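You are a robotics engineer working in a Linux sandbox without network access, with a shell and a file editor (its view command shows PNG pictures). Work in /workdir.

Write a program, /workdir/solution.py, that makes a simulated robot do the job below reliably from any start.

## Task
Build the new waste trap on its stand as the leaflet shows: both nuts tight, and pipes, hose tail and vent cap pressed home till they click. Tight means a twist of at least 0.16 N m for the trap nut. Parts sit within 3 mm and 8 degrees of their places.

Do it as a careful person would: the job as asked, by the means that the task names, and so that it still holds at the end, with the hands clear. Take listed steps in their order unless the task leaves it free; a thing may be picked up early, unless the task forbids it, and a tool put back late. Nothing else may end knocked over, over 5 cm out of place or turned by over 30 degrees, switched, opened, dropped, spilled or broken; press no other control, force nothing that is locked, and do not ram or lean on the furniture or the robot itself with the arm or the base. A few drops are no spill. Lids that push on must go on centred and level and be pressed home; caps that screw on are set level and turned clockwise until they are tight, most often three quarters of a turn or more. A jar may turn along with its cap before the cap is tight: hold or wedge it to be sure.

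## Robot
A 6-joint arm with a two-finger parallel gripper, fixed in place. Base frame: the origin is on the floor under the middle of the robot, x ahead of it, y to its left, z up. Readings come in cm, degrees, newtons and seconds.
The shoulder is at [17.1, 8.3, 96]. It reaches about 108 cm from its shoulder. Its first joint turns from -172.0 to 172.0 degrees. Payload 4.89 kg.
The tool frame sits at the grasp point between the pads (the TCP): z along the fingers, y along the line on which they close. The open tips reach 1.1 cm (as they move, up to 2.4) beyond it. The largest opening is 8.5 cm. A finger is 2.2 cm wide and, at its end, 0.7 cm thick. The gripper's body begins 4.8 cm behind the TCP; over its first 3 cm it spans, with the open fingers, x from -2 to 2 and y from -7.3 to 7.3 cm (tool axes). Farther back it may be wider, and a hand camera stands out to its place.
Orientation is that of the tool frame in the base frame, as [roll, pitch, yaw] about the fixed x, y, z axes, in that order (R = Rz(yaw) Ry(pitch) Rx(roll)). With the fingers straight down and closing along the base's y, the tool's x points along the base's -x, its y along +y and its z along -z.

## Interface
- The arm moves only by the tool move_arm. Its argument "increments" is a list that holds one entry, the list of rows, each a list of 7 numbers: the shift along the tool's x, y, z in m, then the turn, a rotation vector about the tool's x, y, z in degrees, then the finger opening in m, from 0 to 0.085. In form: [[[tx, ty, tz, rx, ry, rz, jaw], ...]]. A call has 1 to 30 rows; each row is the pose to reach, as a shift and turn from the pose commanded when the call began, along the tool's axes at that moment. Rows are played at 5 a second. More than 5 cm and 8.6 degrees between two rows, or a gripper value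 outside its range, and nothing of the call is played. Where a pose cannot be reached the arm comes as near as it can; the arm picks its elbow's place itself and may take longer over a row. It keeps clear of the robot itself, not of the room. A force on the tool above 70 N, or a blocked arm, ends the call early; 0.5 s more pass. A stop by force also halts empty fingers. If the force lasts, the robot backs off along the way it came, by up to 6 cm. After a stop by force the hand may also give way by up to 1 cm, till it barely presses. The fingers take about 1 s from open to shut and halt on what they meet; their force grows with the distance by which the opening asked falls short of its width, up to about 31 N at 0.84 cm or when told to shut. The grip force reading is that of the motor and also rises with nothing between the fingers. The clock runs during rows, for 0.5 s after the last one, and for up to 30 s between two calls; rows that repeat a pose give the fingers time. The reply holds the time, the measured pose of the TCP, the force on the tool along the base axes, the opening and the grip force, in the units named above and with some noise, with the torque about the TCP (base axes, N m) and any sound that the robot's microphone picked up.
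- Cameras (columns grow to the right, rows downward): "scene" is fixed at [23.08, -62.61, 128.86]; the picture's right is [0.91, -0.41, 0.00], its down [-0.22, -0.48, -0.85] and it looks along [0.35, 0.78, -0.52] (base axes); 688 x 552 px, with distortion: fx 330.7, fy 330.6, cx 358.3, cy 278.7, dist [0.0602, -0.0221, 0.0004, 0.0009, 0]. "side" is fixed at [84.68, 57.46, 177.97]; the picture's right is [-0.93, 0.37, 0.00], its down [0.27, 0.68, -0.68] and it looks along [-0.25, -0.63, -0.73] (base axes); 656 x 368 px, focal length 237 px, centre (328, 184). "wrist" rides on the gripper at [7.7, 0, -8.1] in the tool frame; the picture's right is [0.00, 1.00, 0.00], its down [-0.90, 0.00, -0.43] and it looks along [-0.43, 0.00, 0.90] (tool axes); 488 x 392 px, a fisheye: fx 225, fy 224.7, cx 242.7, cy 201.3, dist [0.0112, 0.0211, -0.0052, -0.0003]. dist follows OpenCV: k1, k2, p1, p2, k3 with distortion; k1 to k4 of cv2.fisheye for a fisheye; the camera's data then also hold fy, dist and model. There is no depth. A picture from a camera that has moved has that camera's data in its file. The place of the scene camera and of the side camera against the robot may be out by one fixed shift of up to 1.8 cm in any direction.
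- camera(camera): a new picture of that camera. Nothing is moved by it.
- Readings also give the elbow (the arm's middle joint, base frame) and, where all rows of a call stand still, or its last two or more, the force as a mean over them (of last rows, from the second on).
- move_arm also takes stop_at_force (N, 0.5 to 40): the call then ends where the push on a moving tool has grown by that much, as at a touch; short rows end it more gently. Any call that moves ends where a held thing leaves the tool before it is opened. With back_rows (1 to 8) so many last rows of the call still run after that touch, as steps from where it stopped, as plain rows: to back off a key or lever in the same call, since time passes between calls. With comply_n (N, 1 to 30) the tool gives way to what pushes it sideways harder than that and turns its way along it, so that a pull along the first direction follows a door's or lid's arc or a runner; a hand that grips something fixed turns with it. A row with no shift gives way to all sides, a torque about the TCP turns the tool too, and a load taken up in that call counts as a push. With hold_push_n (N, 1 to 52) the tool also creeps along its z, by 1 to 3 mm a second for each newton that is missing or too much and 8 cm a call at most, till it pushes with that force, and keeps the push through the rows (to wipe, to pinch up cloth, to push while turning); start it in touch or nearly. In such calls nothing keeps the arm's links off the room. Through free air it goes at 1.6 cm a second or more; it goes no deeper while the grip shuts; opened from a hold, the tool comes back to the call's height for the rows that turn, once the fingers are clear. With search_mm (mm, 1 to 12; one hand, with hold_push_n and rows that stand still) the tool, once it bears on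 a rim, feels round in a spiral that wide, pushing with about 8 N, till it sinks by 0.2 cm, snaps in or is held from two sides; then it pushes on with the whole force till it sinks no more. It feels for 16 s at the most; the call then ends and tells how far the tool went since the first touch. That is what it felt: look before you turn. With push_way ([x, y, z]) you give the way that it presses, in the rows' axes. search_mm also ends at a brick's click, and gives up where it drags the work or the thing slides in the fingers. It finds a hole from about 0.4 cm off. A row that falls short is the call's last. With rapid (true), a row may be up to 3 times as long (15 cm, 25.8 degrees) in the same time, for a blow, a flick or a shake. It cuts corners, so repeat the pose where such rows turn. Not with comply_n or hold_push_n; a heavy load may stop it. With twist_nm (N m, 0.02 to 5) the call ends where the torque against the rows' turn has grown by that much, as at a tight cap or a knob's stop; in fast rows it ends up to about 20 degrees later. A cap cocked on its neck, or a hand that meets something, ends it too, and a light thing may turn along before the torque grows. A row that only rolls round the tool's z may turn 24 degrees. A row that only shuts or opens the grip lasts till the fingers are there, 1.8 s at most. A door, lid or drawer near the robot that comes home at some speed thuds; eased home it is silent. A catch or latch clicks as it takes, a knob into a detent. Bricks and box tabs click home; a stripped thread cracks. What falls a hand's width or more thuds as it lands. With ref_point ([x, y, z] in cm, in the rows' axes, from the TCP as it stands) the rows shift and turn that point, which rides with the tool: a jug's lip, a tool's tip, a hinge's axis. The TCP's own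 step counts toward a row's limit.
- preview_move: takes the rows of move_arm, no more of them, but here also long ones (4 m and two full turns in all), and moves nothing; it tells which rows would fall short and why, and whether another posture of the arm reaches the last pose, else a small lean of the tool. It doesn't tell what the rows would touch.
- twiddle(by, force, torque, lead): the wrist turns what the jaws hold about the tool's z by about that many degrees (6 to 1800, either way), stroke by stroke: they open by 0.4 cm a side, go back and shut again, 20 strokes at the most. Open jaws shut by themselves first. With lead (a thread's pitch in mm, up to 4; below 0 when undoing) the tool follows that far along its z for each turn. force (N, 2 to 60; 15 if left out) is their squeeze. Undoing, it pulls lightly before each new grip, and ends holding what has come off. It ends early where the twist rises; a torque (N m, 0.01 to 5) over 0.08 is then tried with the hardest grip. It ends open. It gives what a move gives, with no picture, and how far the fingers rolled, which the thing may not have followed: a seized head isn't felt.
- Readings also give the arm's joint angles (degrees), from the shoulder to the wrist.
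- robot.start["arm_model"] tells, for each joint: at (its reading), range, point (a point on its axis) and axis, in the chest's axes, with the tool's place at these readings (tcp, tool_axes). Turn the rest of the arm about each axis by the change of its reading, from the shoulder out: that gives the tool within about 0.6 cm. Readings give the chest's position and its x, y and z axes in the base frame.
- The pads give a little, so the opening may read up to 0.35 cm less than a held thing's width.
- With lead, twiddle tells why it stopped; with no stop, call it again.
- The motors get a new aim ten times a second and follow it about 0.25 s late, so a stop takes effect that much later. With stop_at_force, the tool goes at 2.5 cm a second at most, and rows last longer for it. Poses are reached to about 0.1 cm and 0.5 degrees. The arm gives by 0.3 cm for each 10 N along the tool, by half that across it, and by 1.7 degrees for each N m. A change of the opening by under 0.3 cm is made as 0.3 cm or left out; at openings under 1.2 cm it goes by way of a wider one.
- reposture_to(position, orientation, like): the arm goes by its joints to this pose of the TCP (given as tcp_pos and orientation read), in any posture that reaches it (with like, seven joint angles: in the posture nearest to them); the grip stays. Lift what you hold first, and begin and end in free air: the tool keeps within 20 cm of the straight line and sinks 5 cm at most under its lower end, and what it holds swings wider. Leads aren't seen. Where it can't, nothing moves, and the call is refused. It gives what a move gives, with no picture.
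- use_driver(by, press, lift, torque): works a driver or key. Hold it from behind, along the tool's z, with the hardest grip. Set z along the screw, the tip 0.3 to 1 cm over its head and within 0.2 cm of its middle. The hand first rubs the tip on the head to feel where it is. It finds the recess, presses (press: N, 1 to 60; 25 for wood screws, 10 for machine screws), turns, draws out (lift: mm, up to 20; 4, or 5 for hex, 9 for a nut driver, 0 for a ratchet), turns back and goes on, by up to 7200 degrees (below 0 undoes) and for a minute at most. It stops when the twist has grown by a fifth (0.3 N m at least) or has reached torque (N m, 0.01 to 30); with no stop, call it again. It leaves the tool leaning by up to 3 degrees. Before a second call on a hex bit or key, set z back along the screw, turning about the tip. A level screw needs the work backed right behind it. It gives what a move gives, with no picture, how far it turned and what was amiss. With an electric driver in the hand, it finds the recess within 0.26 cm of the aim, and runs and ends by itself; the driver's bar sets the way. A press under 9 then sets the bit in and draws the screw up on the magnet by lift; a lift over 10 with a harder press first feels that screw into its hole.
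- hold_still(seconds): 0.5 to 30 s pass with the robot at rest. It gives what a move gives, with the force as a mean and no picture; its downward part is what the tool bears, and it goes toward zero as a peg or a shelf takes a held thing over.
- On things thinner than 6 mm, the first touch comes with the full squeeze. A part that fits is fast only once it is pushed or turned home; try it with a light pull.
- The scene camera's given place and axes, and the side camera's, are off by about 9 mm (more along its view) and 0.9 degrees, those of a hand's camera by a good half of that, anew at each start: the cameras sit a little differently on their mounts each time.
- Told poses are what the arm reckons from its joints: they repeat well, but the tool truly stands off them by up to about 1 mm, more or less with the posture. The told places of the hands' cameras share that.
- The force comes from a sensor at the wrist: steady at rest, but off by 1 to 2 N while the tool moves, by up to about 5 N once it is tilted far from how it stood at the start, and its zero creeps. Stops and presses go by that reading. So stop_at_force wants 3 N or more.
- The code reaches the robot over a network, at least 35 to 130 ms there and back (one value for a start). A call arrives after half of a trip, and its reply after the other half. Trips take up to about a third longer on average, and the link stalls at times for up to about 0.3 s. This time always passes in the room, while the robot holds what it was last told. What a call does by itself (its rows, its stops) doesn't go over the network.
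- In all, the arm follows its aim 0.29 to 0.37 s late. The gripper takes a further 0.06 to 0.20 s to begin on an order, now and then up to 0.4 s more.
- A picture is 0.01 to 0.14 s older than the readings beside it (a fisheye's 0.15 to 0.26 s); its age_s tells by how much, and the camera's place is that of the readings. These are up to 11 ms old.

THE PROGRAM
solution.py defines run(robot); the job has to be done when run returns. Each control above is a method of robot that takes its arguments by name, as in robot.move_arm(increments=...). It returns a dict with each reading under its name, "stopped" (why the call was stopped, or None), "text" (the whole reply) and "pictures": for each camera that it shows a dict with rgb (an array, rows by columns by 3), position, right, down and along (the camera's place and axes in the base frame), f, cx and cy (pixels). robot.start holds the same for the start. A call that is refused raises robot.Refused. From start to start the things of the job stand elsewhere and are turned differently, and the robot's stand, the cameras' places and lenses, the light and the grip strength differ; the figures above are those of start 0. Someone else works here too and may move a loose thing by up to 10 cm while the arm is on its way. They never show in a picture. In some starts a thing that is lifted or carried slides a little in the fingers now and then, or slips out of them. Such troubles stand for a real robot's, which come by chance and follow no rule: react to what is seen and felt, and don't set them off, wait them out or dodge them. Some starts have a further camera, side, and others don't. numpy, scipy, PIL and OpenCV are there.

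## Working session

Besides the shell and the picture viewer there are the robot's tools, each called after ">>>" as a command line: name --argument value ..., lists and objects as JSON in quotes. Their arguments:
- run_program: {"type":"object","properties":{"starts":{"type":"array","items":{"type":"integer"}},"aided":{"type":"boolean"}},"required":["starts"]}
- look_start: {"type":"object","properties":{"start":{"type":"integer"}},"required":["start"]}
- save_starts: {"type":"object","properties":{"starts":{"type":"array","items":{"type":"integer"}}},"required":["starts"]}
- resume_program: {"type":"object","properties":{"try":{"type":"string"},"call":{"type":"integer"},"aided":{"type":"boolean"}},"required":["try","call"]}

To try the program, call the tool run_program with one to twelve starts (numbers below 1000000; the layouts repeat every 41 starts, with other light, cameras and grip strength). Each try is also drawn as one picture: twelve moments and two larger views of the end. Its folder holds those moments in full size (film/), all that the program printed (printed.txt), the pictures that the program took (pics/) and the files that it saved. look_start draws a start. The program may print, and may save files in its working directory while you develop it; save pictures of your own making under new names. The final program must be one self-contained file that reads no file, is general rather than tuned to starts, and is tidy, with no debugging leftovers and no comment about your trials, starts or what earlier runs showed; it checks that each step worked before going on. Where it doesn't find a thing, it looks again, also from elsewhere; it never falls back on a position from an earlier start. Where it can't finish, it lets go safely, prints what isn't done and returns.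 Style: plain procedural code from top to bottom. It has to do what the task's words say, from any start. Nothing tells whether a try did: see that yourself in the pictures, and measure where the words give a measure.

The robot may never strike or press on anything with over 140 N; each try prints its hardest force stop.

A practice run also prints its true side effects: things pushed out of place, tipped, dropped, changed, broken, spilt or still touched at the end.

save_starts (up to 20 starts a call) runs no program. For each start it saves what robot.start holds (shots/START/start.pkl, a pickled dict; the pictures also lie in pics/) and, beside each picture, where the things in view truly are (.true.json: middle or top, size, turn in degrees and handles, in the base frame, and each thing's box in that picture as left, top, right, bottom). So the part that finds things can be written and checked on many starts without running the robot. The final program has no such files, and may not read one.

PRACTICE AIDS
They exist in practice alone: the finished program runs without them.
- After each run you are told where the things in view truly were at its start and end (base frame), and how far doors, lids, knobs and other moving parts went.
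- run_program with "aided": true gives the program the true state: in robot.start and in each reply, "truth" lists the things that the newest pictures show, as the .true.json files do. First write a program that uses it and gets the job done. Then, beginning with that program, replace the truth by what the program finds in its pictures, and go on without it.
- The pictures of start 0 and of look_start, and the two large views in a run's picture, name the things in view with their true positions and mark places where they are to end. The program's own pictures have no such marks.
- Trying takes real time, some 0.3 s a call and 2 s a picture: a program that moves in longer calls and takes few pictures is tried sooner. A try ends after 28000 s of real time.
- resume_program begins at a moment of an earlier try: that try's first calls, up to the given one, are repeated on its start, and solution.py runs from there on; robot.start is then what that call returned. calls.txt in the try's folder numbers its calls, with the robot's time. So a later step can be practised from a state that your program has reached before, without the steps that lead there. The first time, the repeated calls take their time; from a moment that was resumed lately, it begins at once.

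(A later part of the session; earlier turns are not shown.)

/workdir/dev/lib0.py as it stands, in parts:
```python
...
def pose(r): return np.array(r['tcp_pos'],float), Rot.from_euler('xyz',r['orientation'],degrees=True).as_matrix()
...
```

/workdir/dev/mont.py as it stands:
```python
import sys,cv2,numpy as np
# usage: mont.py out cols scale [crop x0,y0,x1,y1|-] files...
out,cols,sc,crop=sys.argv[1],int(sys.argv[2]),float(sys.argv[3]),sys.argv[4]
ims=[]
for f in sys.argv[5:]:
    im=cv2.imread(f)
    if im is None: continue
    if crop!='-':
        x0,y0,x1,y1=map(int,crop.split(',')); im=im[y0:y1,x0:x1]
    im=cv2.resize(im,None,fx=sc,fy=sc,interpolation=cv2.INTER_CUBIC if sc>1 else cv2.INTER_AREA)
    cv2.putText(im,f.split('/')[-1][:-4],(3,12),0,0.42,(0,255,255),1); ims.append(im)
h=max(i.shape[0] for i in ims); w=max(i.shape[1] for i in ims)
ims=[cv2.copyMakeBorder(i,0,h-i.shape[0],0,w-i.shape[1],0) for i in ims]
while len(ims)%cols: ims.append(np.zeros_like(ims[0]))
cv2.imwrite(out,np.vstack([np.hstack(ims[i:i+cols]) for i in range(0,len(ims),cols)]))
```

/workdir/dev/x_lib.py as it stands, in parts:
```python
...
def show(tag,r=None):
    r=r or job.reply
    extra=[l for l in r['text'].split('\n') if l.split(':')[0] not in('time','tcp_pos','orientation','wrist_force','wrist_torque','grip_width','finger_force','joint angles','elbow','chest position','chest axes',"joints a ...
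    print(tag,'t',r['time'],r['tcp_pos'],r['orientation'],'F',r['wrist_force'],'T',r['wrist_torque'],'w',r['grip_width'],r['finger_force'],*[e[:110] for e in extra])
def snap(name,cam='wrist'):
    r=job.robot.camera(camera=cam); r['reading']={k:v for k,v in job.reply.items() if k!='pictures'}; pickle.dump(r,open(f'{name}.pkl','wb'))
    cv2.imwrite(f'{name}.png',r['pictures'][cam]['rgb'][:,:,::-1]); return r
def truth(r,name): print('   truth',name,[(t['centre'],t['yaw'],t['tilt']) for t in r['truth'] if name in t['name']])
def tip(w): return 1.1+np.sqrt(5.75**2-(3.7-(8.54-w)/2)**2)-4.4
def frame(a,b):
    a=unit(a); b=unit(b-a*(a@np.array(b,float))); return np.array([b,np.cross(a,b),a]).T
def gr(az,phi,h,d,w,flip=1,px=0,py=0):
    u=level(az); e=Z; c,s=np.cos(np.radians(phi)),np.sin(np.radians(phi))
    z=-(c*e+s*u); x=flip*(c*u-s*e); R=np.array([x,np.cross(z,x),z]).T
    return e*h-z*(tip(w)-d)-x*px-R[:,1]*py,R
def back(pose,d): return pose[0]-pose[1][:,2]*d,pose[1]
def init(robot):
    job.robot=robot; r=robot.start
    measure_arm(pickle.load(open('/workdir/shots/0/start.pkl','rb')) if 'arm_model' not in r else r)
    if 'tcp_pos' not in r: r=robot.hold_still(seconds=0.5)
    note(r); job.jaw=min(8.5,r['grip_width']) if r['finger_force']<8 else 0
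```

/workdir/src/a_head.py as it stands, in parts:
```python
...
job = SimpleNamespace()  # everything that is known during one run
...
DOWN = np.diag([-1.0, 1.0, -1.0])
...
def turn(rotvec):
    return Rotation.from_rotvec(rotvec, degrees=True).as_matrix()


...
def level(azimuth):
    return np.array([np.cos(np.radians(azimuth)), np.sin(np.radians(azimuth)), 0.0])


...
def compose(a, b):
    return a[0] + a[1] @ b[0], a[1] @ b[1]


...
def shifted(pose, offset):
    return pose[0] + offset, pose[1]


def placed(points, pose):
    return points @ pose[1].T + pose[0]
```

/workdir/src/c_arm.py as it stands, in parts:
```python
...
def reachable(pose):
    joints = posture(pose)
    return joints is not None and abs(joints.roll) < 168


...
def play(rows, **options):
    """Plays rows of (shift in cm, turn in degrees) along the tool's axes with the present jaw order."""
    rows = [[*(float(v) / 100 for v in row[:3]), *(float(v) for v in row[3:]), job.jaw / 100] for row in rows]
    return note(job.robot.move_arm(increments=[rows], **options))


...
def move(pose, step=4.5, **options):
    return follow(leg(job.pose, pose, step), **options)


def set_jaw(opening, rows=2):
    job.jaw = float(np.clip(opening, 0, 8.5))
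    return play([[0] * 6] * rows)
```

>>> resume_program --try "011_start0" --call 108 --aided true

```text
start 0: the program ran to its end; ended at 341 s after 36 calls; force stops 0; side effects: none; picture: runs/012_start0/film.png
truly, at the start (base frame, cm): red seal middle [58.1, 5.6, 76.5], turned -90.0 degrees; red seal middle [58.1, -3.6, 76.5], turned -90.0 degrees; waste gasket middle [58.1, 24.5, 76.5], turned -90.0 degrees; waste bowl middle [86.7, 32.0, 76.5], turned 82.0 degrees; basket strainer middle [67.6, 36.5, 77.0], turned 170.0 degrees; blue check valve middle [81.0, -38.6, 76.4], turned -13.0 degrees; yellow vent float middle [80.6, -15.4, 76.3], turned -79.0 degrees; trap nut middle [56.1, 15.9, 76.1], turned 111.0 degrees; trap nut middle [56.0, -14.2, 76.1], turned -112.0 degrees; inlet pipe middle [70.6, 21.1, 76.8], turned 178.0 degrees; hose tail middle [68.2, -12.4, 76.5], turned -4.0 degrees; outlet tee middle [57.1, -32.5, 77.1], turned -127.0 degrees; vent cap middle [53.9, -23.1, 76.6], turned 174.0 degrees
truly, at the end (base frame, cm): red seal middle [73.0, -3.5, 86.1], turned -90.0 degrees; waste gasket middle [58.1, 24.5, 76.5], turned -90.0 degrees; waste bowl middle [86.7, 32.0, 76.5], turned 82.0 degrees; basket strainer middle [67.6, 36.5, 77.0], turned 170.0 degrees; blue check valve middle [81.0, -38.6, 76.4], turned -13.0 degrees; yellow vent float middle [80.6, -15.4, 76.3], turned -79.0 degrees; trap nut middle [73.1, 5.7, 86.0], turned -103.0 degrees; trap nut middle [73.1, -3.5, 86.0], turned 34.0 degrees; inlet pipe middle [73.1, 8.0, 87.6], turned -90.0 degrees; hose tail middle [68.3, -12.1, 76.5], turned 86.0 degrees; outlet tee middle [57.1, -32.4, 77.1], turned -127.0 degrees; vent cap middle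 [53.9, -23.0, 76.6], turned 174.0 degrees; trap bend stand middle [73.1, 1.1, 80.6], turned -90.0 degrees; teal work board middle [67.6, 1.0, 76.2], turned -90.0 degrees; waste trap leaflet middle [95.6, -4.5, 87.3], turned -88.0 degrees
 5.19 30.4 mean force: [0.17, -1.41, 3.78]
['stopped', 'text', 'time', 'tcp_pos', 'orientation', 'wrist_force', 'mean force', 'wrist_torque', 'grip_width', 'finger_force', 'joint angles', 'elbow', "joints allow a turn about the tool's z of", 'chest position', 'chest axes', 'truth', 'pictures']
push8 t 288.1 [73.14, 5.64, 93.01] [179.8, 0.2, 91.9] F [-0.8, -2.4, 7.3] T [0.08, 0.19, 0.01] w 5.19 29.8 mean force: [-0.68, -1.64, 7.14]

push12 t 290.4 [73.14, 5.59, 92.96] [179.6, 0.1, 91.9] F [-0.7, -1.7, 12.2] T [0.18, 0.09, 0.02] w 5.19 29.8 mean force: [-0.95, -1.63, 11.28]

push16 t 292.8 [73.1, 5.53, 92.82] [179.8, 0.3, 92.0] F [-3.1, -1.9, 15.3] T [-0.08, 0.2, 0.04] w 5.19 30.2 mean force: [-2.93, -3.1, 14.57] heard: snap

push22 t 295.1 [73.1, 5.55, 92.65] [179.7, 0.3, 92.0] F [-4.4, -2.3, 21.0] T [0.05, 0.23, 0.08] w 5.19 30.4 mean force: [-4.17, -2.22, 20.09]

push30 t 297.4 [73.09, 5.65, 91.23] [179.6, 0.2, 92.0] F [-4.9, -1.9, 20.4] T [0.05, 0.13, 0.07] w 5.16 29.6 mean force: [-5.16, -1.87, 20.89]

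   truth inlet [([73.1, 8.0, 87.6], -90.0, 0)]
pull t 301.0 [73.08, 5.61, 91.21] [179.6, 0.2, 92.0] F [0.1, -3.5, 0.4] T [0.09, -0.15, 0.07] w 5.16 28.6
   truth inlet [([73.1, 8.0, 87.6], -90.0, 0)]
[ 53.13078404 -27.52386681  78.55400321] True -7.068482123561982
pre t 312.1 [49.7, -25.04, 82.83] [177.6, 44.8, 140.8] F [1.2, -3.4, 0.7] T [0.36, 0.17, 0.19] w 4.52 0.0
   truth tee [([57.1, -32.4, 77.1], -127.0, 90)]
at t 314.8 [51.95, -26.76, 79.98] [178.2, 44.8, 141.7] F [0.7, -3.3, 1.0] T [0.38, 0.13, 0.21] w 4.52 0.1 stopped in row 6: the force on the tool changed by as much as was asked; the commanded pose now lies on the ro
shut t 317.1 [51.89, -26.73, 79.97] [178.2, 44.8, 141.8] F [0.7, -3.1, 0.7] T [0.35, 0.13, 0.2] w 0.0 25.1 mean force: [0.78, -3.07, 0.79]
lift t 318.6 [51.89, -26.75, 82.95] [178.2, 44.8, 141.8] F [0.6, -2.8, 0.4] T [0.29, 0.09, 0.16] w 0.0 25.3
   truth tee [([57.1, -32.4, 77.1], -127.0, 90)]
180 [73.06       -4.93698715 99.47698715] True
over t 327.3 [73.05, -4.96, 99.46] [179.9, -45.2, 90.2] F [0.6, -1.0, -0.4] T [0.16, 0.14, 0.08] w 0.0 24.9 mean force: [1.0, -1.0, -0.56]
   truth tee [([57.1, -32.4, 77.1], -127.0, 90)]
down t 337.0 [72.98, -4.9, 93.41] [-180.0, -45.2, 90.2] F [1.0, -0.9, 0.1] T [0.08, 0.17, 0.12] w 0.0 25.0
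   truth tee [([57.1, -32.4, 77.1], -127.0, 90)]
off t 340.8 [73.02, -8.46, 97.0] [179.9, -45.2, 90.2] F [1.2, -0.9, -0.8] T [0.18, 0.21, 0.13] w 4.47 0.0
   truth tee [([57.1, -32.4, 77.1], -127.0, 90)]
```

```bash
cd /workdir && tail -38 runs/012_start0/calls.txt | tr '\n' ';'; cat > dev/body.py <<'E'
def down(d,force,step=.15,**kw):
    return move(shifted(job.pose,-Z*d),step,stop_at_force=force,**kw)
def up(z): return move((job.pose[0]*[1,1,0]+[0,0,z],job.pose[1]))
def over(pose,z):
    up(z); return move((pose[0]*[1,1,0]+[0,0,z],pose[1]))
def press():
    for f in (4,7,10,13,16,20):
        r=play([[0]*6]*7,hold_push_n=f); show('push%d'%f)
        if 'heard' in r['text']: break
def run(robot):
    init(robot); job.jaw=6.4
    rv=lambda v: turn(np.degrees(v))
    tee=(np.array([62.227,-34.396,77.094]),rv([.025,-.013,-.007])@frame([-.8,.6,0],[-.6,-.8,0]))
    name,P,h,w,op,sock,d='tee',tee,10.0,2.8,4.5,np.array([73.06,-3.53,86.07]),.4
    G=gr(90,45,h,d,w); g=compose(P,G); job.jaw=op
    pre=back(g,6); over(pre,102); move(pre)
    move(g,1,stop_at_force=6); show('at'); set_jaw(0,4); show('shut')
    move(shifted(job.pose,Z*3),1); truth(snap(name+'1'),name)
    T=compose((sock+Z*2.0,turn(Z*180)),G); print(T[0],reachable(T))
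    over(T,108); move(T,2,rest=2); truth(snap(name+'2'),name)
    down(6,4); show('down'); truth(snap(name+'3'),name)
    set_jaw(op,3); move(back(job.pose,5),2); truth(snap(name+'4'),name)
    g=(sock*[1,1,0]+Z*(83.4+9.1+tip(2.8)),turn(Z*-60)@DOWN)
    over(g,104); move(g,1,stop_at_force=6); set_jaw(0,3); show('shut')
    move((job.pose[0],turn(Z*26)@DOWN),twist_nm=.3); show('turned'); truth(snap('a'),name)
    press(); truth(snap('b'),name); set_jaw(4.5); up(102); truth(snap('c'),name)
    for name,p,hh,w,q,op in (('valve',(81,-38.6,75.1),2.7,1.2,(73.08,11.86,91.25),3),('float',(80.6,-15.4,75.1),2.4,2,(73.06,-3.53,93.9),3.5)):
        t=[t for t in snap('s','scene')['truth'] if name in t['name']][0]; p=np.array([*t['centre'][:2],75.1])
        G=gr(0,0,hh,.9,w); g=compose((p,turn(Z*180)),G); job.jaw=op; print(reachable(g))
        over(g,103); move(back(g,4)); move(g,1,stop_at_force=6); set_jaw(0,3); show(name+' shut')
        T=compose((np.array(q)+Z*.5,turn(Z*90)),G)
        over(T,104); move(T,2,rest=2); truth(snap(name+'2'),name)
        down(2.2,3,.1); show('down'); truth(snap(name+'3'),name)
        set_jaw(w+1); show('open'); up(100); truth(snap(name+'4'),name)
E
cat src/a_head.py src/c_arm.py dev/x_lib.py dev/body.py > solution.py
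```

```text
107 267.1 s move_arm;108 268.6 s move_arm;109 270.0 s move_arm;110 274.3 s move_arm;111 277.6 s move_arm;112 280.0 s move_arm;113 283.4 s move_arm;114 283.4 s camera;115 285.8 s move_arm;116 288.1 s move_arm;117 290.4 s move_arm;118 292.8 s move_arm;119 295.1 s move_arm;120 297.4 s move_arm;121 297.5 s camera;122 301.0 s move_arm;123 301.1 s camera;124 302.6 s move_arm;125 304.1 s move_arm;126 306.9 s move_arm;127 310.2 s move_arm;128 312.1 s move_arm;129 312.1 s camera;130 314.8 s move_arm;131 317.1 s move_arm;132 318.6 s move_arm;133 318.7 s camera;134 320.9 s move_arm;135 325.2 s move_arm;136 327.3 s move_arm;137 327.4 s camera;138 334.1 s move_arm;139 337.0 s move_arm;140 337.1 s camera;141 339.2 s move_arm;142 340.8 s move_arm;143 340.9 s camera;144 341.0 s camera;
```

>>> resume_program --try "012_start0" --call 125 --aided true

```text
start 0: the program ran to its end; ended at 441 s after 65 calls; force stops 0; side effects: none; picture: runs/013_start0/film.png
truly, at the start (base frame, cm): red seal middle [58.1, 5.6, 76.5], turned -90.0 degrees; red seal middle [58.1, -3.6, 76.5], turned -90.0 degrees; waste gasket middle [58.1, 24.5, 76.5], turned -90.0 degrees; waste bowl middle [86.7, 32.0, 76.5], turned 82.0 degrees; basket strainer middle [67.6, 36.5, 77.0], turned 170.0 degrees; blue check valve middle [81.0, -38.6, 76.4], turned -13.0 degrees; yellow vent float middle [80.6, -15.4, 76.3], turned -79.0 degrees; trap nut middle [56.1, 15.9, 76.1], turned 111.0 degrees; trap nut middle [56.0, -14.2, 76.1], turned -112.0 degrees; inlet pipe middle [70.6, 21.1, 76.8], turned 178.0 degrees; hose tail middle [68.2, -12.4, 76.5], turned -4.0 degrees; outlet tee middle [57.1, -32.5, 77.1], turned -127.0 degrees; vent cap middle [53.9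, -23.1, 76.6], turned 174.0 degrees
truly, at the end (base frame, cm): waste gasket middle [58.1, 24.5, 76.5], turned -90.0 degrees; waste bowl middle [86.7, 32.0, 76.5], turned 82.0 degrees; basket strainer middle [67.6, 36.5, 77.0], turned 170.0 degrees; blue check valve middle [73.1, 11.9, 91.1], turned -100.0 degrees; yellow vent float middle [73.1, -3.4, 93.8], turned -169.0 degrees; trap nut middle [73.1, 5.7, 86.0], turned -103.0 degrees; trap nut middle [73.1, -3.5, 86.0], turned 34.0 degrees; inlet pipe middle [73.1, 8.0, 87.6], turned -90.0 degrees; hose tail middle [68.3, -12.1, 76.5], turned 86.0 degrees; outlet tee middle [73.0, -5.0, 88.7], turned -94.0 degrees; vent cap middle [54.6, -22.5, 76.6], turned -175.0 degrees; trap bend stand middle [73.1, 1.1, 80.6], turned -90.0 degrees; teal work board middle [67.6, 1.0, 76.2], turned -90.0 degrees; waste trap leaflet middle [95.6, -4.5, 87.3], turned -88.0 degrees
9.9] F [0.6, -0.2, 1.7] T [0.03, 0.1, 0.01] w 2.81 30.8 mean force: [0.53, -0.25, 1.25]
turned t 374.6 [73.05, -3.54, 94.98] [180.0, 0.1, -153.8] F [0.9, -0.1, 3.0] T [0.02, 0.13, -0.02] w 2.81 30.8
   truth tee [([72.9, -5.1, 88.7], -93.0, 0)]
push4 t 376.8 [73.05, -3.54, 94.98] [-180.0, 0.1, -153.7] F [1.1, 0.0, 3.0] T [0.0, 0.17, 0.01] w 2.81 30.3 mean force: [0.77, -0.09, 3.63]
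push7 t 378.9 [73.06, -3.55, 94.97] [-180.0, 0.1, -153.7] F [0.3, 0.0, 8.7] T [0.04, 0.22, 0.02] w 2.81 30.9 mean force: [0.43, -0.03, 6.44]
push10 t 381.0 [73.08, -3.56, 94.96] [-180.0, 0.1, -153.7] F [0.0, -0.1, 10.7] T [0.08, 0.24, 0.01] w 2.81 30.8 mean force: [-0.05, 0.09, 9.88]
push13 t 383.1 [73.1, -3.57, 94.95] [-180.0, 0.2, -153.7] F [-0.4, 0.0, 12.6] T [0.06, 0.19, 0.01] w 2.81 30.7 mean force: [-0.26, 0.15, 12.39]
push16 t 385.3 [73.13, -3.57, 94.95] [-180.0, 0.2, -153.7] F [-0.7, 0.3, 15.0] T [0.08, 0.21, 0.01] w 2.81 31.3 mean force: [-0.64, 0.25, 15.43]
push20 t 387.4 [73.15, -3.56, 94.93] [-180.0, 0.3, -153.7] F [-1.3, 0.7, 20.8] T [0.09, 0.34, 0.01] w 2.81 31.1 mean force: [-1.04, 0.35, 19.41]
   truth tee [([73.0, -5.1, 88.7], -93.0, 0)]
   truth tee [([73.0, -5.1, 88.7], -93.0, 0)]
True
valve shut t 402.0 [80.99, -38.61, 79.4] [-179.8, 0.0, 179.8] F [0.8, -0.4, 0.2] T [0.05, 0.12, 0.02] w 1.19 30.3 mean force: [0.61, -0.28, 0.01]
   truth valve [([73.2, 11.8, 93.1], -103.0, 2)]
down t 412.4 [73.09, 11.84, 95.31] [179.8, 0.1, 89.8] F [0.3, -0.2, 0.0] T [0.06, 0.09, 0.03] w 1.16 30.7 stopped in row 10: the force on the tool changed by as much as was asked; the commanded pose now lies on the r
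   truth valve [([73.1, 11.9, 92.4], -103.0, 1)]
open t 413.9 [73.09, 11.85, 95.31] [179.8, 0.1, 89.8] F [0.6, -0.4, -0.1] T [0.08, 0.09, 0.02] w 2.15 0.0 mean force: [0.64, -0.4, 0.0]
   truth valve [([73.1, 11.9, 91.1], -100.0, 0)]
True
float shut t 426.0 [80.6, -15.44, 79.04] [179.8, 0.2, -179.9] F [0.8, -0.3, 0.9] T [0.05, 0.1, 0.02] w 1.97 30.8 mean force: [0.48, -0.09, 0.29]
   truth float [([73.1, -3.4, 95.6], -169.0, 2)]
down t 438.3 [73.11, -3.51, 96.56] [179.9, -0.1, 89.7] F [0.8, -0.1, 0.5] T [0.02, 0.13, 0.02] w 1.97 30.2 stopped in row 22: the force on the tool changed by as much as was asked; the commanded pose now lies on the r
   truth float [([73.1, -3.5, 93.9], -169.0, 2)]
open t 439.8 [73.11, -3.51, 96.56] [179.9, -0.1, 89.7] F [0.6, -0.4, -0.1] T [0.07, 0.1, 0.01] w 2.96 0.1 mean force: [0.55, -0.15, 0.07]
   truth float [([73.1, -3.4, 93.8], -169.0, 0)]
```

```bash
cd /workdir && d=$(ls -d runs/013*); cut -c1-220 $d/printed.txt; tail -3 $d/calls.txt; python dev/mont.py /tmp/m.png 4 1 - $d/tee{1,2,3}.png $d/c.png $d/valve{2,3,4}.png $d/s.png $d/float{2,3,4}.png
```

```text
at t 331.9 [53.11, -27.5, 78.56] [-177.7, -44.9, -38.8] F [0.5, -2.8, 0.7] T [0.31, 0.12, 0.18] w 4.52 0.1
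shut t 334.0 [53.11, -27.49, 78.57] [-177.8, -44.9, -38.7] F [0.6, -3.0, 1.0] T [0.32, 0.14, 0.19] w 2.81 31.0 mean force: [0.41, -2.83, 0.98]
   truth tee [([57.3, -32.6, 80.1], -128.0, 90)]
[73.06       -4.93698715 99.47698715] True
   truth tee [([71.5, -3.6, 93.1], 179.0, 1)]
down t 354.5 [73.08, -4.93, 98.07] [-179.8, 44.6, -90.1] F [1.0, -0.4, -0.5] T [0.06, 0.17, 0.12] w 2.81 31.2 stopped in row 12: the force on the tool changed by as much as was asked; the commanded pose now lies on the r
   truth tee [([71.5, -3.5, 91.7], 179.0, 1)]
   truth tee [([71.5, -3.5, 88.7], -180.0, 0)]
shut t 371.4 [73.05, -3.61, 94.97] [-179.9, 0.2, 119.9] F [0.6, -0.2, 1.7] T [0.03, 0.1, 0.01] w 2.81 30.8 mean force: [0.53, -0.25, 1.25]
turned t 374.6 [73.05, -3.54, 94.98] [180.0, 0.1, -153.8] F [0.9, -0.1, 3.0] T [0.02, 0.13, -0.02] w 2.81 30.8
   truth tee [([72.9, -5.1, 88.7], -93.0, 0)]
push4 t 376.8 [73.05, -3.54, 94.98] [-180.0, 0.1, -153.7] F [1.1, 0.0, 3.0] T [0.0, 0.17, 0.01] w 2.81 30.3 mean force: [0.77, -0.09, 3.63]
push7 t 378.9 [73.06, -3.55, 94.97] [-180.0, 0.1, -153.7] F [0.3, 0.0, 8.7] T [0.04, 0.22, 0.02] w 2.81 30.9 mean force: [0.43, -0.03, 6.44]
push10 t 381.0 [73.08, -3.56, 94.96] [-180.0, 0.1, -153.7] F [0.0, -0.1, 10.7] T [0.08, 0.24, 0.01] w 2.81 30.8 mean force: [-0.05, 0.09, 9.88]
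push13 t 383.1 [73.1, -3.57, 94.95] [-180.0, 0.2, -153.7] F [-0.4, 0.0, 12.6] T [0.06, 0.19, 0.01] w 2.81 30.7 mean force: [-0.26, 0.15, 12.39]
push16 t 385.3 [73.13, -3.57, 94.95] [-180.0, 0.2, -153.7] F [-0.7, 0.3, 15.0] T [0.08, 0.21, 0.01] w 2.81 31.3 mean force: [-0.64, 0.25, 15.43]
push20 t 387.4 [73.15, -3.56, 94.93] [-180.0, 0.3, -153.7] F [-1.3, 0.7, 20.8] T [0.09, 0.34, 0.01] w 2.81 31.1 mean force: [-1.04, 0.35, 19.41]
   truth tee [([73.0, -5.1, 88.7], -93.0, 0)]
   truth tee [([73.0, -5.1, 88.7], -93.0, 0)]
True
valve shut t 402.0 [80.99, -38.61, 79.4] [-179.8, 0.0, 179.8] F [0.8, -0.4, 0.2] T [0.05, 0.12, 0.02] w 1.19 30.3 mean force: [0.61, -0.28, 0.01]
   truth valve [([73.2, 11.8, 93.1], -103.0, 2)]
down t 412.4 [73.09, 11.84, 95.31] [179.8, 0.1, 89.8] F [0.3, -0.2, 0.0] T [0.06, 0.09, 0.03] w 1.16 30.7 stopped in row 10: the force on the tool changed by as much as was asked; the commanded pose now lies on the r
   truth valve [([73.1, 11.9, 92.4], -103.0, 1)]
open t 413.9 [73.09, 11.85, 95.31] [179.8, 0.1, 89.8] F [0.6, -0.4, -0.1] T [0.08, 0.09, 0.02] w 2.15 0.0 mean force: [0.64, -0.4, 0.0]
   truth valve [([73.1, 11.9, 91.1], -100.0, 0)]
True
float shut t 426.0 [80.6, -15.44, 79.04] [179.8, 0.2, -179.9] F [0.8, -0.3, 0.9] T [0.05, 0.1, 0.02] w 1.97 30.8 mean force: [0.48, -0.09, 0.29]
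   truth float [([73.1, -3.4, 95.6], -169.0, 2)]
down t 438.3 [73.11, -3.51, 96.56] [179.9, -0.1, 89.7] F [0.8, -0.1, 0.5] T [0.02, 0.13, 0.02] w 1.97 30.2 stopped in row 22: the force on the tool changed by as much as was asked; the commanded pose now lies on the r
   truth float [([73.1, -3.5, 93.9], -169.0, 2)]
open t 439.8 [73.11, -3.51, 96.56] [179.9, -0.1, 89.7] F [0.6, -0.4, -0.1] T [0.07, 0.1, 0.01] w 2.96 0.1 mean force: [0.55, -0.15, 0.07]
   truth float [([73.1, -3.4, 93.8], -169.0, 0)]
188 439.8 s move_arm
189 440.9 s move_arm
190 440.9 s camera
```

View /tmp/m.png

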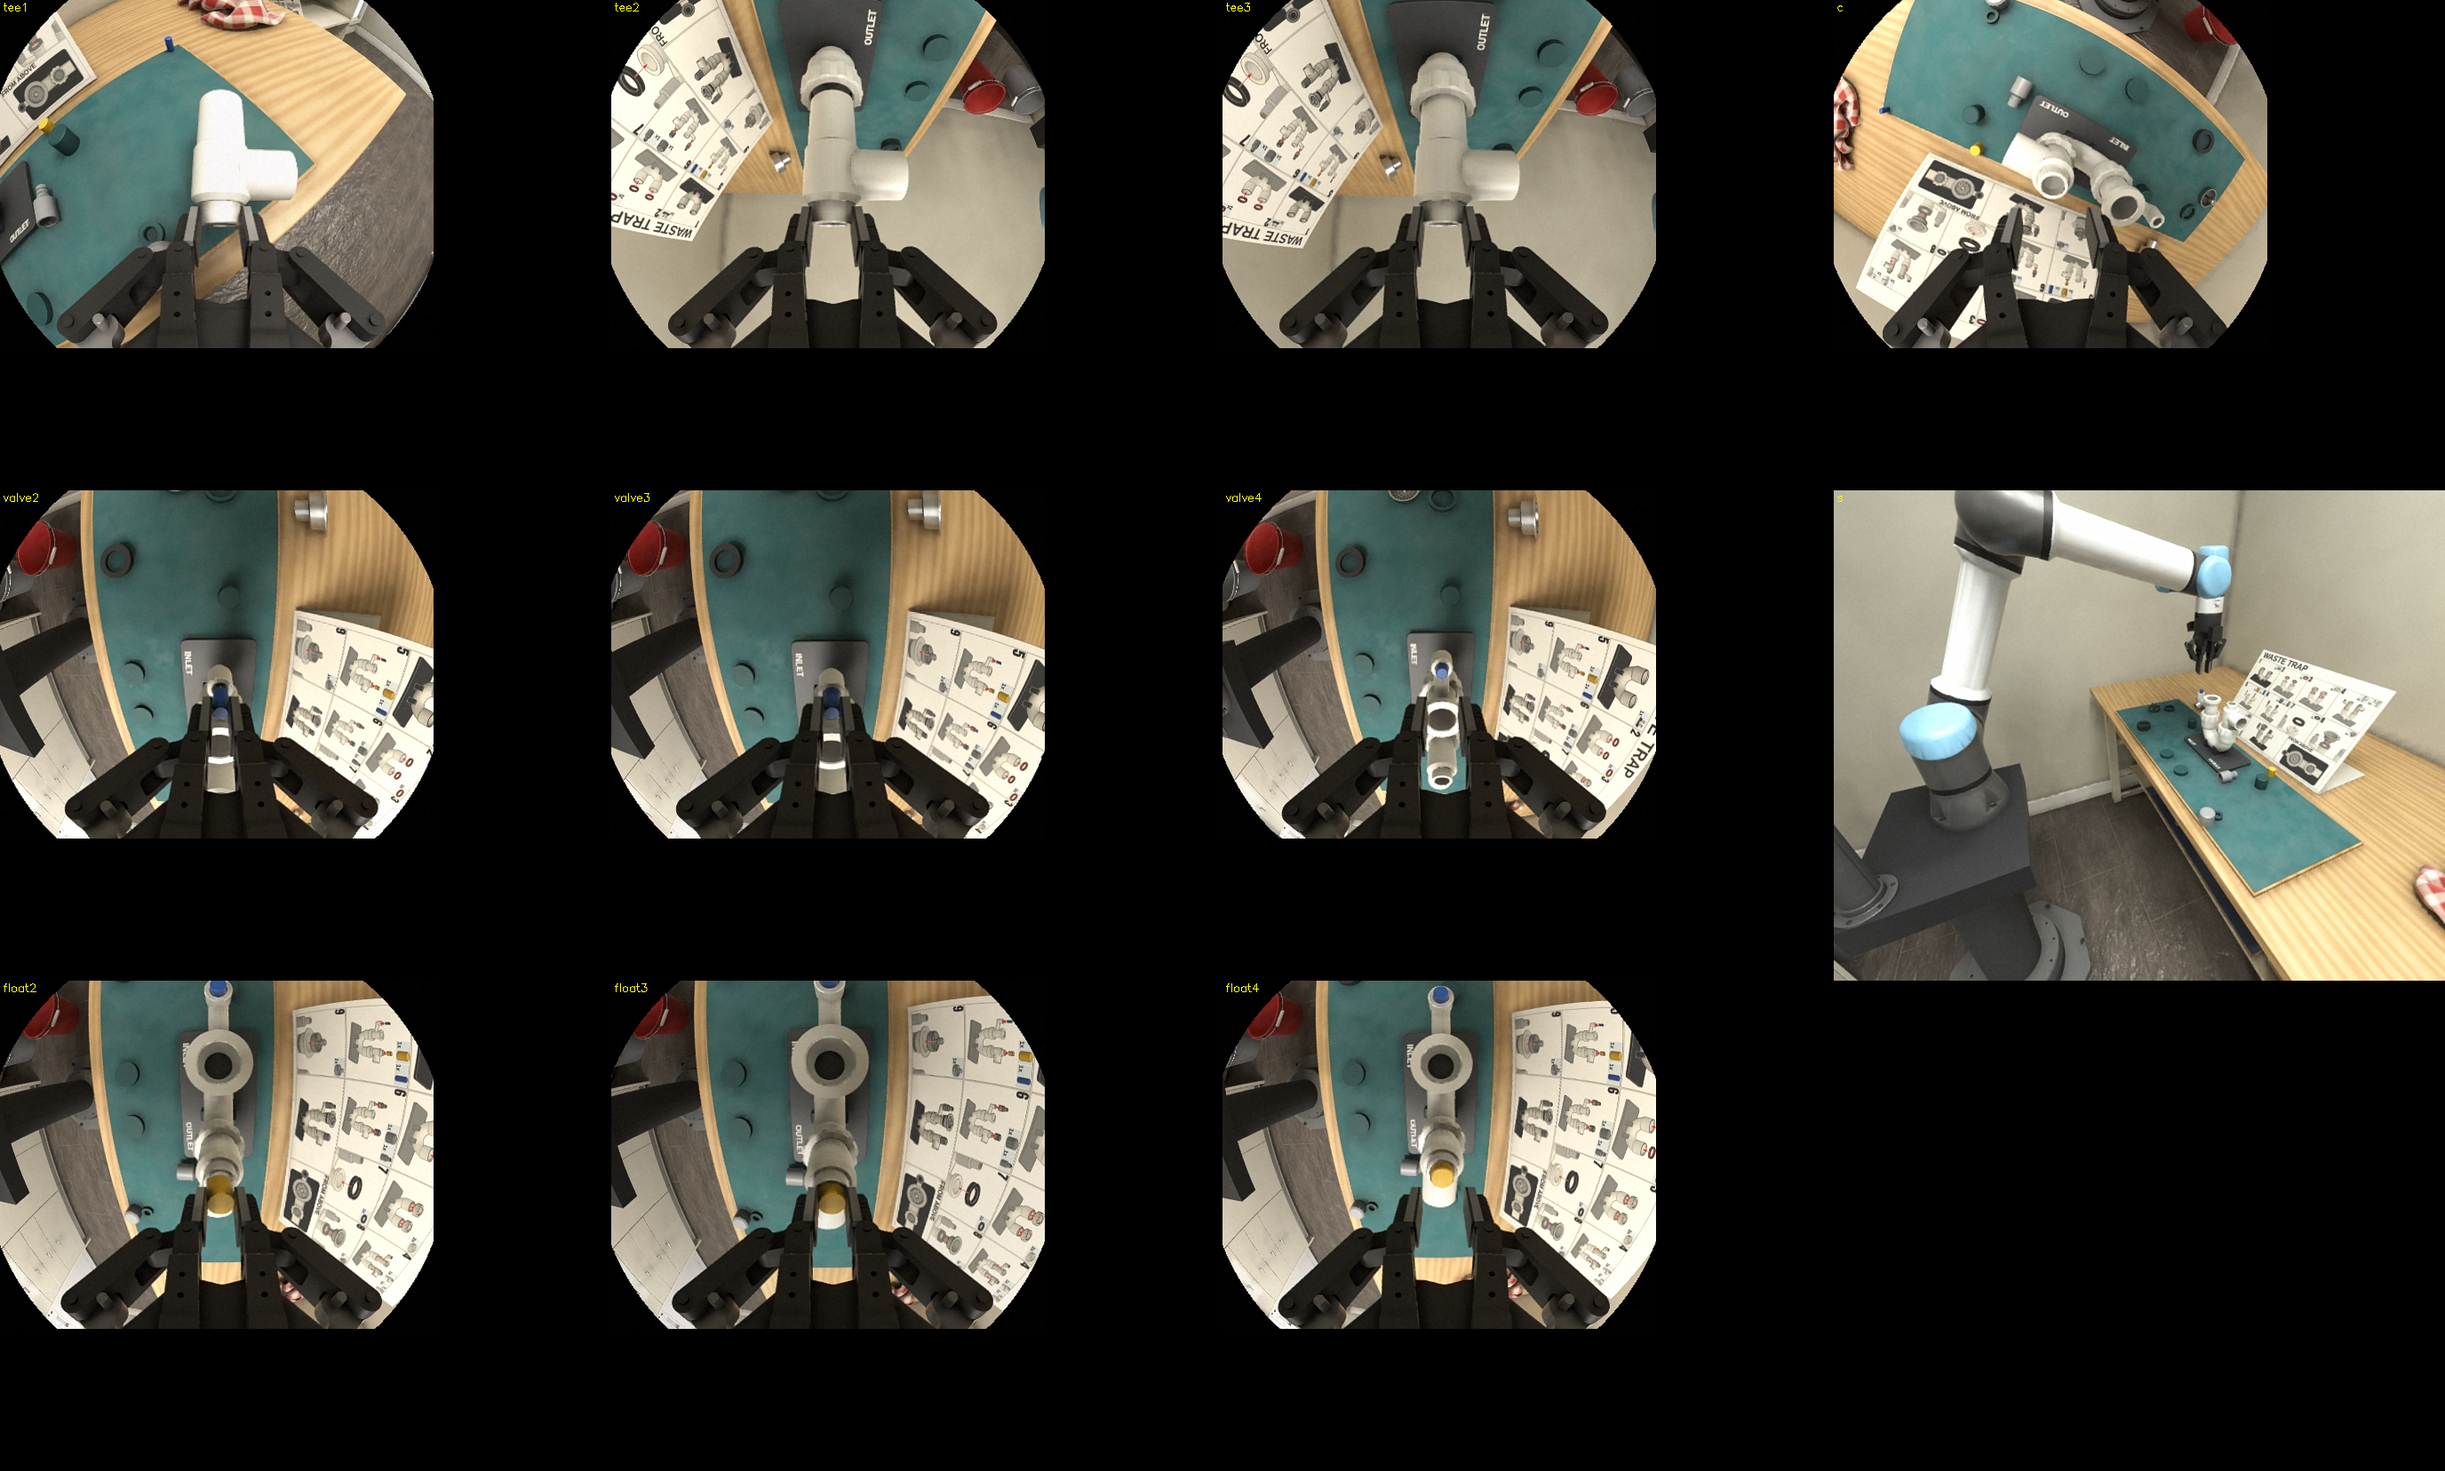

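```bash
cd /workdir && sed -n 140,165p runs/013_start0/calls.txt | tr '\n' ';'; cat > dev/body.py <<'E'
def press(fs):
    for f in fs:
        r=play([[0]*6]*7,hold_push_n=f); show('push%d'%f)
        if 'heard' in r['text']: return True
def run(robot):
    init(robot); job.jaw=0
    for k in range(3):
        move((job.pose[0],turn(Z*1.5)@job.pose[1])); truth(snap('a','scene'),'tee')
        if press((10,14,17,20)): break
        move(shifted(job.pose,Z*.05))
    truth(snap('a','scene'),'tee')
E
cat src/a_head.py src/c_arm.py dev/x_lib.py dev/body.py > solution.py
```

```text
140 354.5 s move_arm;141 354.6 s camera;142 356.3 s move_arm;143 357.8 s move_arm;144 357.9 s camera;145 359.0 s move_arm;146 365.0 s move_arm;147 369.5 s move_arm;148 371.4 s move_arm;149 374.6 s move_arm;150 374.6 s camera;151 376.8 s move_arm;152 378.9 s move_arm;153 381.0 s move_arm;154 383.1 s move_arm;155 385.3 s move_arm;156 387.4 s move_arm;157 387.5 s camera;158 389.8 s move_arm;159 391.2 s move_arm;160 391.2 s camera;161 391.3 s camera;162 393.1 s move_arm;163 395.7 s move_arm;164 397.6 s move_arm;165 400.1 s move_arm;
```

>>> resume_program --try "013_start0" --call 149 --aided true

```text
start 0: the program ran to its end; ended at 407 s after 22 calls; force stops 0; side effects: trap outlet is still touched; picture: runs/014_start0/film.png
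truly, at the start (base frame, cm): red seal middle [58.1, 5.6, 76.5], turned -90.0 degrees; red seal middle [58.1, -3.6, 76.5], turned -90.0 degrees; waste gasket middle [58.1, 24.5, 76.5], turned -90.0 degrees; waste bowl middle [86.7, 32.0, 76.5], turned 82.0 degrees; basket strainer middle [67.6, 36.5, 77.0], turned 170.0 degrees; blue check valve middle [81.0, -38.6, 76.4], turned -13.0 degrees; yellow vent float middle [80.6, -15.4, 76.3], turned -79.0 degrees; trap nut middle [56.1, 15.9, 76.1], turned 111.0 degrees; trap nut middle [56.0, -14.2, 76.1], turned -112.0 degrees; inlet pipe middle [70.6, 21.1, 76.8], turned 178.0 degrees; hose tail middle [68.2, -12.4, 76.5], turned -4.0 degrees; outlet tee middle [57.1, -32.5, 77.1], turned -127.0 degrees; vent cap middle [53.9, -23.1, 76.6], turned 174.0 degrees
truly, at the end (base frame, cm): waste gasket middle [58.1, 24.5, 76.5], turned -90.0 degrees; waste bowl middle [86.7, 32.0, 76.5], turned 82.0 degrees; basket strainer middle [67.6, 36.5, 77.0], turned 170.0 degrees; blue check valve middle [81.0, -38.6, 76.4], turned -13.0 degrees; yellow vent float middle [80.6, -15.4, 76.3], turned -79.0 degrees; trap nut middle [73.1, 5.7, 86.0], turned -103.0 degrees; trap nut middle [73.1, -3.5, 86.0], turned 34.0 degrees; inlet pipe middle [73.1, 8.0, 87.6], turned -90.0 degrees; hose tail middle [68.3, -12.1, 76.5], turned 86.0 degrees; outlet tee middle [73.1, -5.1, 88.7], turned -89.0 degrees; vent cap middle [54.6, -22.5, 76.6], turned -175.0 degrees; trap bend stand middle [73.1, 1.1, 80.6], turned -90.0 degrees; teal work board middle [67.6, 1.0, 76.2], turned -90.0 degrees; waste trap leaflet middle [95.6, -4.5, 87.3], turned -88.0 degrees
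   truth tee [([73.0, -5.1, 88.7], -92.0, 0)]
push10 t 377.9 [73.05, -3.54, 94.95] [-180.0, 0.1, -152.4] F [-0.3, -0.4, 10.5] T [0.12, 0.21, 0.0] w 2.81 30.8 mean force: [0.12, -0.44, 9.0]
push14 t 380.0 [73.08, -3.55, 94.95] [-180.0, 0.2, -152.4] F [-0.6, -0.3, 13.0] T [0.14, 0.23, 0.01] w 2.81 31.1 mean force: [-0.49, -0.3, 13.38]
push17 t 382.2 [73.13, -3.56, 94.95] [-180.0, 0.2, -152.4] F [-0.6, -0.2, 16.7] T [0.16, 0.26, 0.01] w 2.81 30.9 mean force: [-0.8, -0.24, 16.39]
push20 t 384.3 [73.12, -3.54, 94.95] [-179.9, 0.3, -152.4] F [-0.4, -0.6, 20.7] T [0.16, 0.23, 0.01] w 2.81 31.1 mean force: [-0.72, -0.35, 19.7]
   truth tee [([73.1, -5.1, 88.7], -91.0, 0)]
push10 t 388.8 [73.12, -3.55, 94.96] [-179.9, 0.5, -150.7] F [-0.3, -0.4, 10.7] T [0.17, 0.16, 0.0] w 2.81 30.8 mean force: [0.06, -0.2, 11.55]
push14 t 390.9 [73.12, -3.56, 94.95] [-179.9, 0.5, -150.7] F [-1.0, 0.3, 15.3] T [0.15, 0.17, 0.0] w 2.81 30.9 mean force: [0.03, 0.04, 13.75]
push17 t 393.0 [73.1, -3.55, 94.95] [-179.8, 0.6, -150.7] F [0.2, -0.3, 16.8] T [0.13, 0.17, 0.01] w 2.81 31.0 mean force: [0.03, -0.2, 16.5]
push20 t 395.1 [73.11, -3.55, 94.94] [-179.8, 0.6, -150.7] F [-0.7, -0.1, 21.0] T [0.14, 0.15, 0.0] w 2.81 30.8 mean force: [-0.63, 0.11, 19.84]
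   truth tee [([73.1, -5.1, 88.7], -89.0, 0)]
push10 t 399.6 [73.12, -3.56, 94.95] [-179.9, 0.3, -149.4] F [-0.7, -0.1, 10.9] T [0.1, 0.11, 0.0] w 2.81 31.0 mean force: [-0.3, -0.31, 11.59]
push14 t 401.7 [73.14, -3.56, 94.95] [-179.9, 0.3, -149.3] F [-1.8, 0.0, 14.6] T [0.14, 0.14, 0.01] w 2.81 30.9 mean force: [-1.01, -0.12, 13.59]
push17 t 403.9 [73.11, -3.54, 94.95] [-179.8, 0.4, -149.3] F [-0.2, -0.2, 16.5] T [0.1, 0.16, 0.01] w 2.81 30.2 mean force: [-0.36, -0.38, 16.37]
push20 t 406.0 [73.12, -3.54, 94.94] [-179.8, 0.4, -149.3] F [-0.9, -0.4, 20.7] T [0.16, 0.16, 0.01] w 2.81 30.4 mean force: [-0.85, 0.27, 19.8]
   truth tee [([73.1, -5.1, 88.7], -89.0, 0)]
```

```bash
cd /workdir && cat > dev/body.py <<'E'
def press(fs):
    for f in fs:
        r=play([[0]*6]*7,hold_push_n=f); show('push%d'%f)
        if 'heard' in r['text']: return True
def run(robot):
    init(robot); job.jaw=0
    move((job.pose[0],turn(Z*3)@job.pose[1])); p=job.pose
    move(shifted(job.pose,Z*.6),.1,stop_at_force=6); show('pull'); truth(snap('a','scene'),'tee')
    move(p,.2); show('back')
    set_jaw(4); move(shifted(p,Z*3)); set_jaw(1.4); move(shifted(p,Z*0),.2,stop_at_force=4); show('touch')
    press((15,20,24,28,32,38))
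    truth(snap('a','scene'),'tee')
    move(shifted(p,Z*3)); set_jaw(4); move(p); set_jaw(0)
    move(shifted(job.pose,Z*.6),.1,stop_at_force=6); show('pull'); truth(snap('a','scene'),'tee')
    move((job.pose[0],turn(Z*5)@job.pose[1]),twist_nm=.1); show('twist'); truth(snap('a','scene'),'tee')
E
cat src/a_head.py src/c_arm.py dev/x_lib.py dev/body.py > solution.py
```

```text
(no output)
```

>>> resume_program --try "013_start0" --call 149 --aided true

```text
start 0: the program ran to its end; ended at 401 s after 20 calls; force stops 0; side effects: trap outlet is still touched; picture: runs/015_start0/film.png
truly, at the start (base frame, cm): red seal middle [58.1, 5.6, 76.5], turned -90.0 degrees; red seal middle [58.1, -3.6, 76.5], turned -90.0 degrees; waste gasket middle [58.1, 24.5, 76.5], turned -90.0 degrees; waste bowl middle [86.7, 32.0, 76.5], turned 82.0 degrees; basket strainer middle [67.6, 36.5, 77.0], turned 170.0 degrees; blue check valve middle [81.0, -38.6, 76.4], turned -13.0 degrees; yellow vent float middle [80.6, -15.4, 76.3], turned -79.0 degrees; trap nut middle [56.1, 15.9, 76.1], turned 111.0 degrees; trap nut middle [56.0, -14.2, 76.1], turned -112.0 degrees; inlet pipe middle [70.6, 21.1, 76.8], turned 178.0 degrees; hose tail middle [68.2, -12.4, 76.5], turned -4.0 degrees; outlet tee middle [57.1, -32.5, 77.1], turned -127.0 degrees; vent cap middle [53.9, -23.1, 76.6], turned 174.0 degrees
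truly, at the end (base frame, cm): waste gasket middle [58.1, 24.5, 76.5], turned -90.0 degrees; waste bowl middle [86.7, 32.0, 76.5], turned 82.0 degrees; basket strainer middle [67.6, 36.5, 77.0], turned 170.0 degrees; blue check valve middle [81.0, -38.6, 76.4], turned -13.0 degrees; yellow vent float middle [80.6, -15.4, 76.3], turned -79.0 degrees; trap nut middle [73.1, 5.7, 86.0], turned -103.0 degrees; trap nut middle [73.1, -3.5, 86.0], turned 34.0 degrees; inlet pipe middle [73.1, 8.0, 87.6], turned -90.0 degrees; hose tail middle [68.3, -12.1, 76.5], turned 86.0 degrees; outlet tee middle [73.0, -5.1, 88.6], turned -91.0 degrees; vent cap middle [54.6, -22.5, 76.6], turned -175.0 degrees; trap bend stand middle [73.1, 1.1, 80.6], turned -90.0 degrees; teal work board middle [67.6, 1.0, 76.2], turned -90.0 degrees; waste trap leaflet middle [95.6, -4.5, 87.3], turned -88.0 degrees
pull t 377.8 [73.07, -3.55, 95.52] [180.0, 0.1, -150.9] F [0.3, -0.4, -0.7] T [0.07, 0.05, 0.01] w 2.81 31.1
   truth tee [([73.0, -5.1, 89.3], -90.0, 0)]
back t 379.4 [73.04, -3.52, 94.97] [180.0, 0.1, -150.9] F [0.7, -0.6, -0.4] T [0.09, 0.06, 0.01] w 2.81 30.6
touch t 386.5 [72.99, -3.6, 96.42] [179.9, 0.0, -150.4] F [0.6, -0.7, 1.0] T [0.1, 0.08, 0.01] w 1.39 0.0 stopped in row 10: the force on the tool changed by as much as was asked; the commanded pose now lies on the r
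push15 t 388.6 [73.06, -3.62, 96.36] [-179.9, 0.4, -150.6] F [-1.1, 0.0, 14.6] T [0.12, 0.19, 0.01] w 1.39 0.3 mean force: [-1.06, 0.08, 13.23]
push20 t 390.8 [73.07, -3.62, 96.35] [-179.7, 0.5, -150.6] F [-0.8, -0.3, 20.6] T [0.12, 0.19, 0.01] w 1.39 0.5 mean force: [-0.76, -0.18, 19.53]
push24 t 392.9 [73.06, -3.63, 96.26] [-179.8, 0.5, -150.7] F [-2.7, 0.0, 24.5] T [0.19, 0.33, 0.01] w 1.45 1.5 mean force: [-1.68, -0.31, 22.92] heard: snap
   truth tee [([73.1, -5.1, 88.6], -91.0, 0)]
pull t 400.1 [73.04, -3.58, 94.98] [179.9, 0.2, -150.7] F [0.1, -0.2, 0.0] T [-0.02, 0.09, 0.01] w 2.81 30.6 stopped in row 5: the force on the tool changed by as much as was asked; the commanded pose now lies on the ro
   truth tee [([73.0, -5.1, 88.6], -91.0, 0)]
twist t 401.0 [73.05, -3.57, 94.98] [179.9, 0.2, -149.4] F [0.3, 0.0, 0.2] T [0.0, 0.04, 0.37] w 2.81 30.8 stopped in row 2: the torque grew by the amount asked; the commanded pose is now the measured one
   truth tee [([73.0, -5.1, 88.6], -91.0, 0)]
```

```bash
cd /workdir
cat > dev/body.py <<'E'
def down(d,force,step=.15,**kw):
    return move(shifted(job.pose,-Z*d),step,stop_at_force=force,**kw)
def up(z): return move((job.pose[0]*[1,1,0]+[0,0,z],job.pose[1]))
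def over(pose,z):
    up(z); return move((pose[0]*[1,1,0]+[0,0,z],pose[1]))
def press(fs):
    for f in fs:
        r=play([[0]*6]*6,hold_push_n=f); show('push%d'%f)
        if 'heard' in r['text']: return True
def where(name): return np.array([t for t in snap('s','scene')['truth'] if name in t['name']][0]['centre'])
def run(robot):
    init(robot); job.jaw=4
    riser=np.array([73.08,11.88,91.25]); stub=np.array([73.04,-3.5,93.95]); sock=np.array([73.08,5.66,91.9])
    name='tail'; c=where(name); a=level(-4); P=(c*[1,1,0]+Z*76.53-a*2.5,frame(a,Z)); G=gr(0,45,2.0,.45,2.86); g=compose(P,G); print(reachable(g))
    over(back(g,6),104); move(back(g,6)); truth(snap(name+'0'),name); move(g,1,stop_at_force=6); set_jaw(0,3); show('shut'); move(shifted(job.pose,Z*2),1); truth(snap(name+'1'),name)
    move(back(job.pose,8)); T=compose((riser+Z*1.6,turn(Z*150)),G); print(reachable(T))
    over(T,106); move(T,2,rest=2); truth(snap(name+'2'),name); down(4.5,3); show('down'); truth(snap(name+'3'),name)
    set_jaw(4); move(back(job.pose,5),2); truth(snap(name+'4'),name)
    job.jaw=0; g=(riser+Z*9,turn(Z*90)@DOWN); over(g,103); move(g); down(6,3); show('touch'); press((6,10,14,18,22,26,32)); up(103); truth(snap(name+'5'),name)
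    name='cap'; c=where(name); G=gr(0,0,3.1,1.8,3.5); g=compose((c*[1,1,0]+Z*75.1,turn(Z*180)),G); job.jaw=5
    over(g,103); move(back(g,4)); move(g,1,stop_at_force=6); set_jaw(0,3); show('shut'); T=compose((stub+Z*1.4,turn(Z*90)),G)
    over(T,105); move(T,2,rest=2); truth(snap(name+'2'),name); down(4,3); show('down'); truth(snap(name+'3'),name)
    press((6,10,14,18)); set_jaw(5); up(103); truth(snap(name+'4'),name)
    name='gasket'; c=where(name); G=(np.array([0,2.14,.25+tip(.9)]),DOWN); g=compose((c*[1,1,0]+Z*76.1,turn(Z*0)),G); job.jaw=2.2
    over(g,103); move(back(g,4)); move(g,1,stop_at_force=6); set_jaw(0,3); show('shut'); T=compose((sock+Z*.8,turn(Z*90)),G)
    over(T,103); move(T,2,rest=2); truth(snap(name+'2'),name); down(2,3,.08); show('down'); truth(snap(name+'3'),name)
    set_jaw(1.8); up(103); truth(snap(name+'4'),name)
    name='bowl'; P=(np.array([84.80,31.99,75.30]),frame([.857,0,.515],Z)); G=gr(0,55,4.53,.8,8); g=compose(P,G); job.jaw=8.5; print(reachable(g))
    over(g,103); move(back(g,6)); truth(snap(name+'0'),name); move(g,1,stop_at_force=6); set_jaw(0,3); show('shut'); move(shifted(job.pose,Z*3),1); truth(snap(name+'1'),name)
    T=compose((sock+Z*1.4,turn(Z*180)),G); print(reachable(T))
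    over(T,106); move(T,2,rest=2); truth(snap(name+'2'),name); down(4,3); show('down'); truth(snap(name+'3'),name)
    set_jaw(8.5); move(back(job.pose,5),2); truth(snap(name+'4'),name)
    name='strainer'; c=where(name); G=gr(0,0,3.8,1.2,1.58); g=compose((c*[1,1,0]+Z*75.1,turn(Z*180)),G); job.jaw=3
    over(g,105); move(back(g,4)); move(g,1,stop_at_force=6); set_jaw(0,3); show('shut'); T=compose((sock+Z*3.7,turn(Z*180)),G)
    over(T,105); move(T,2,rest=2); truth(snap(name+'2'),name); down(4,3); show('down'); truth(snap(name+'3'),name)
    set_jaw(2.6); up(106); truth(snap(name+'4'),name)
E
cat src/a_head.py src/c_arm.py dev/x_lib.py dev/body.py > solution.py
```

```text
(no output)
```

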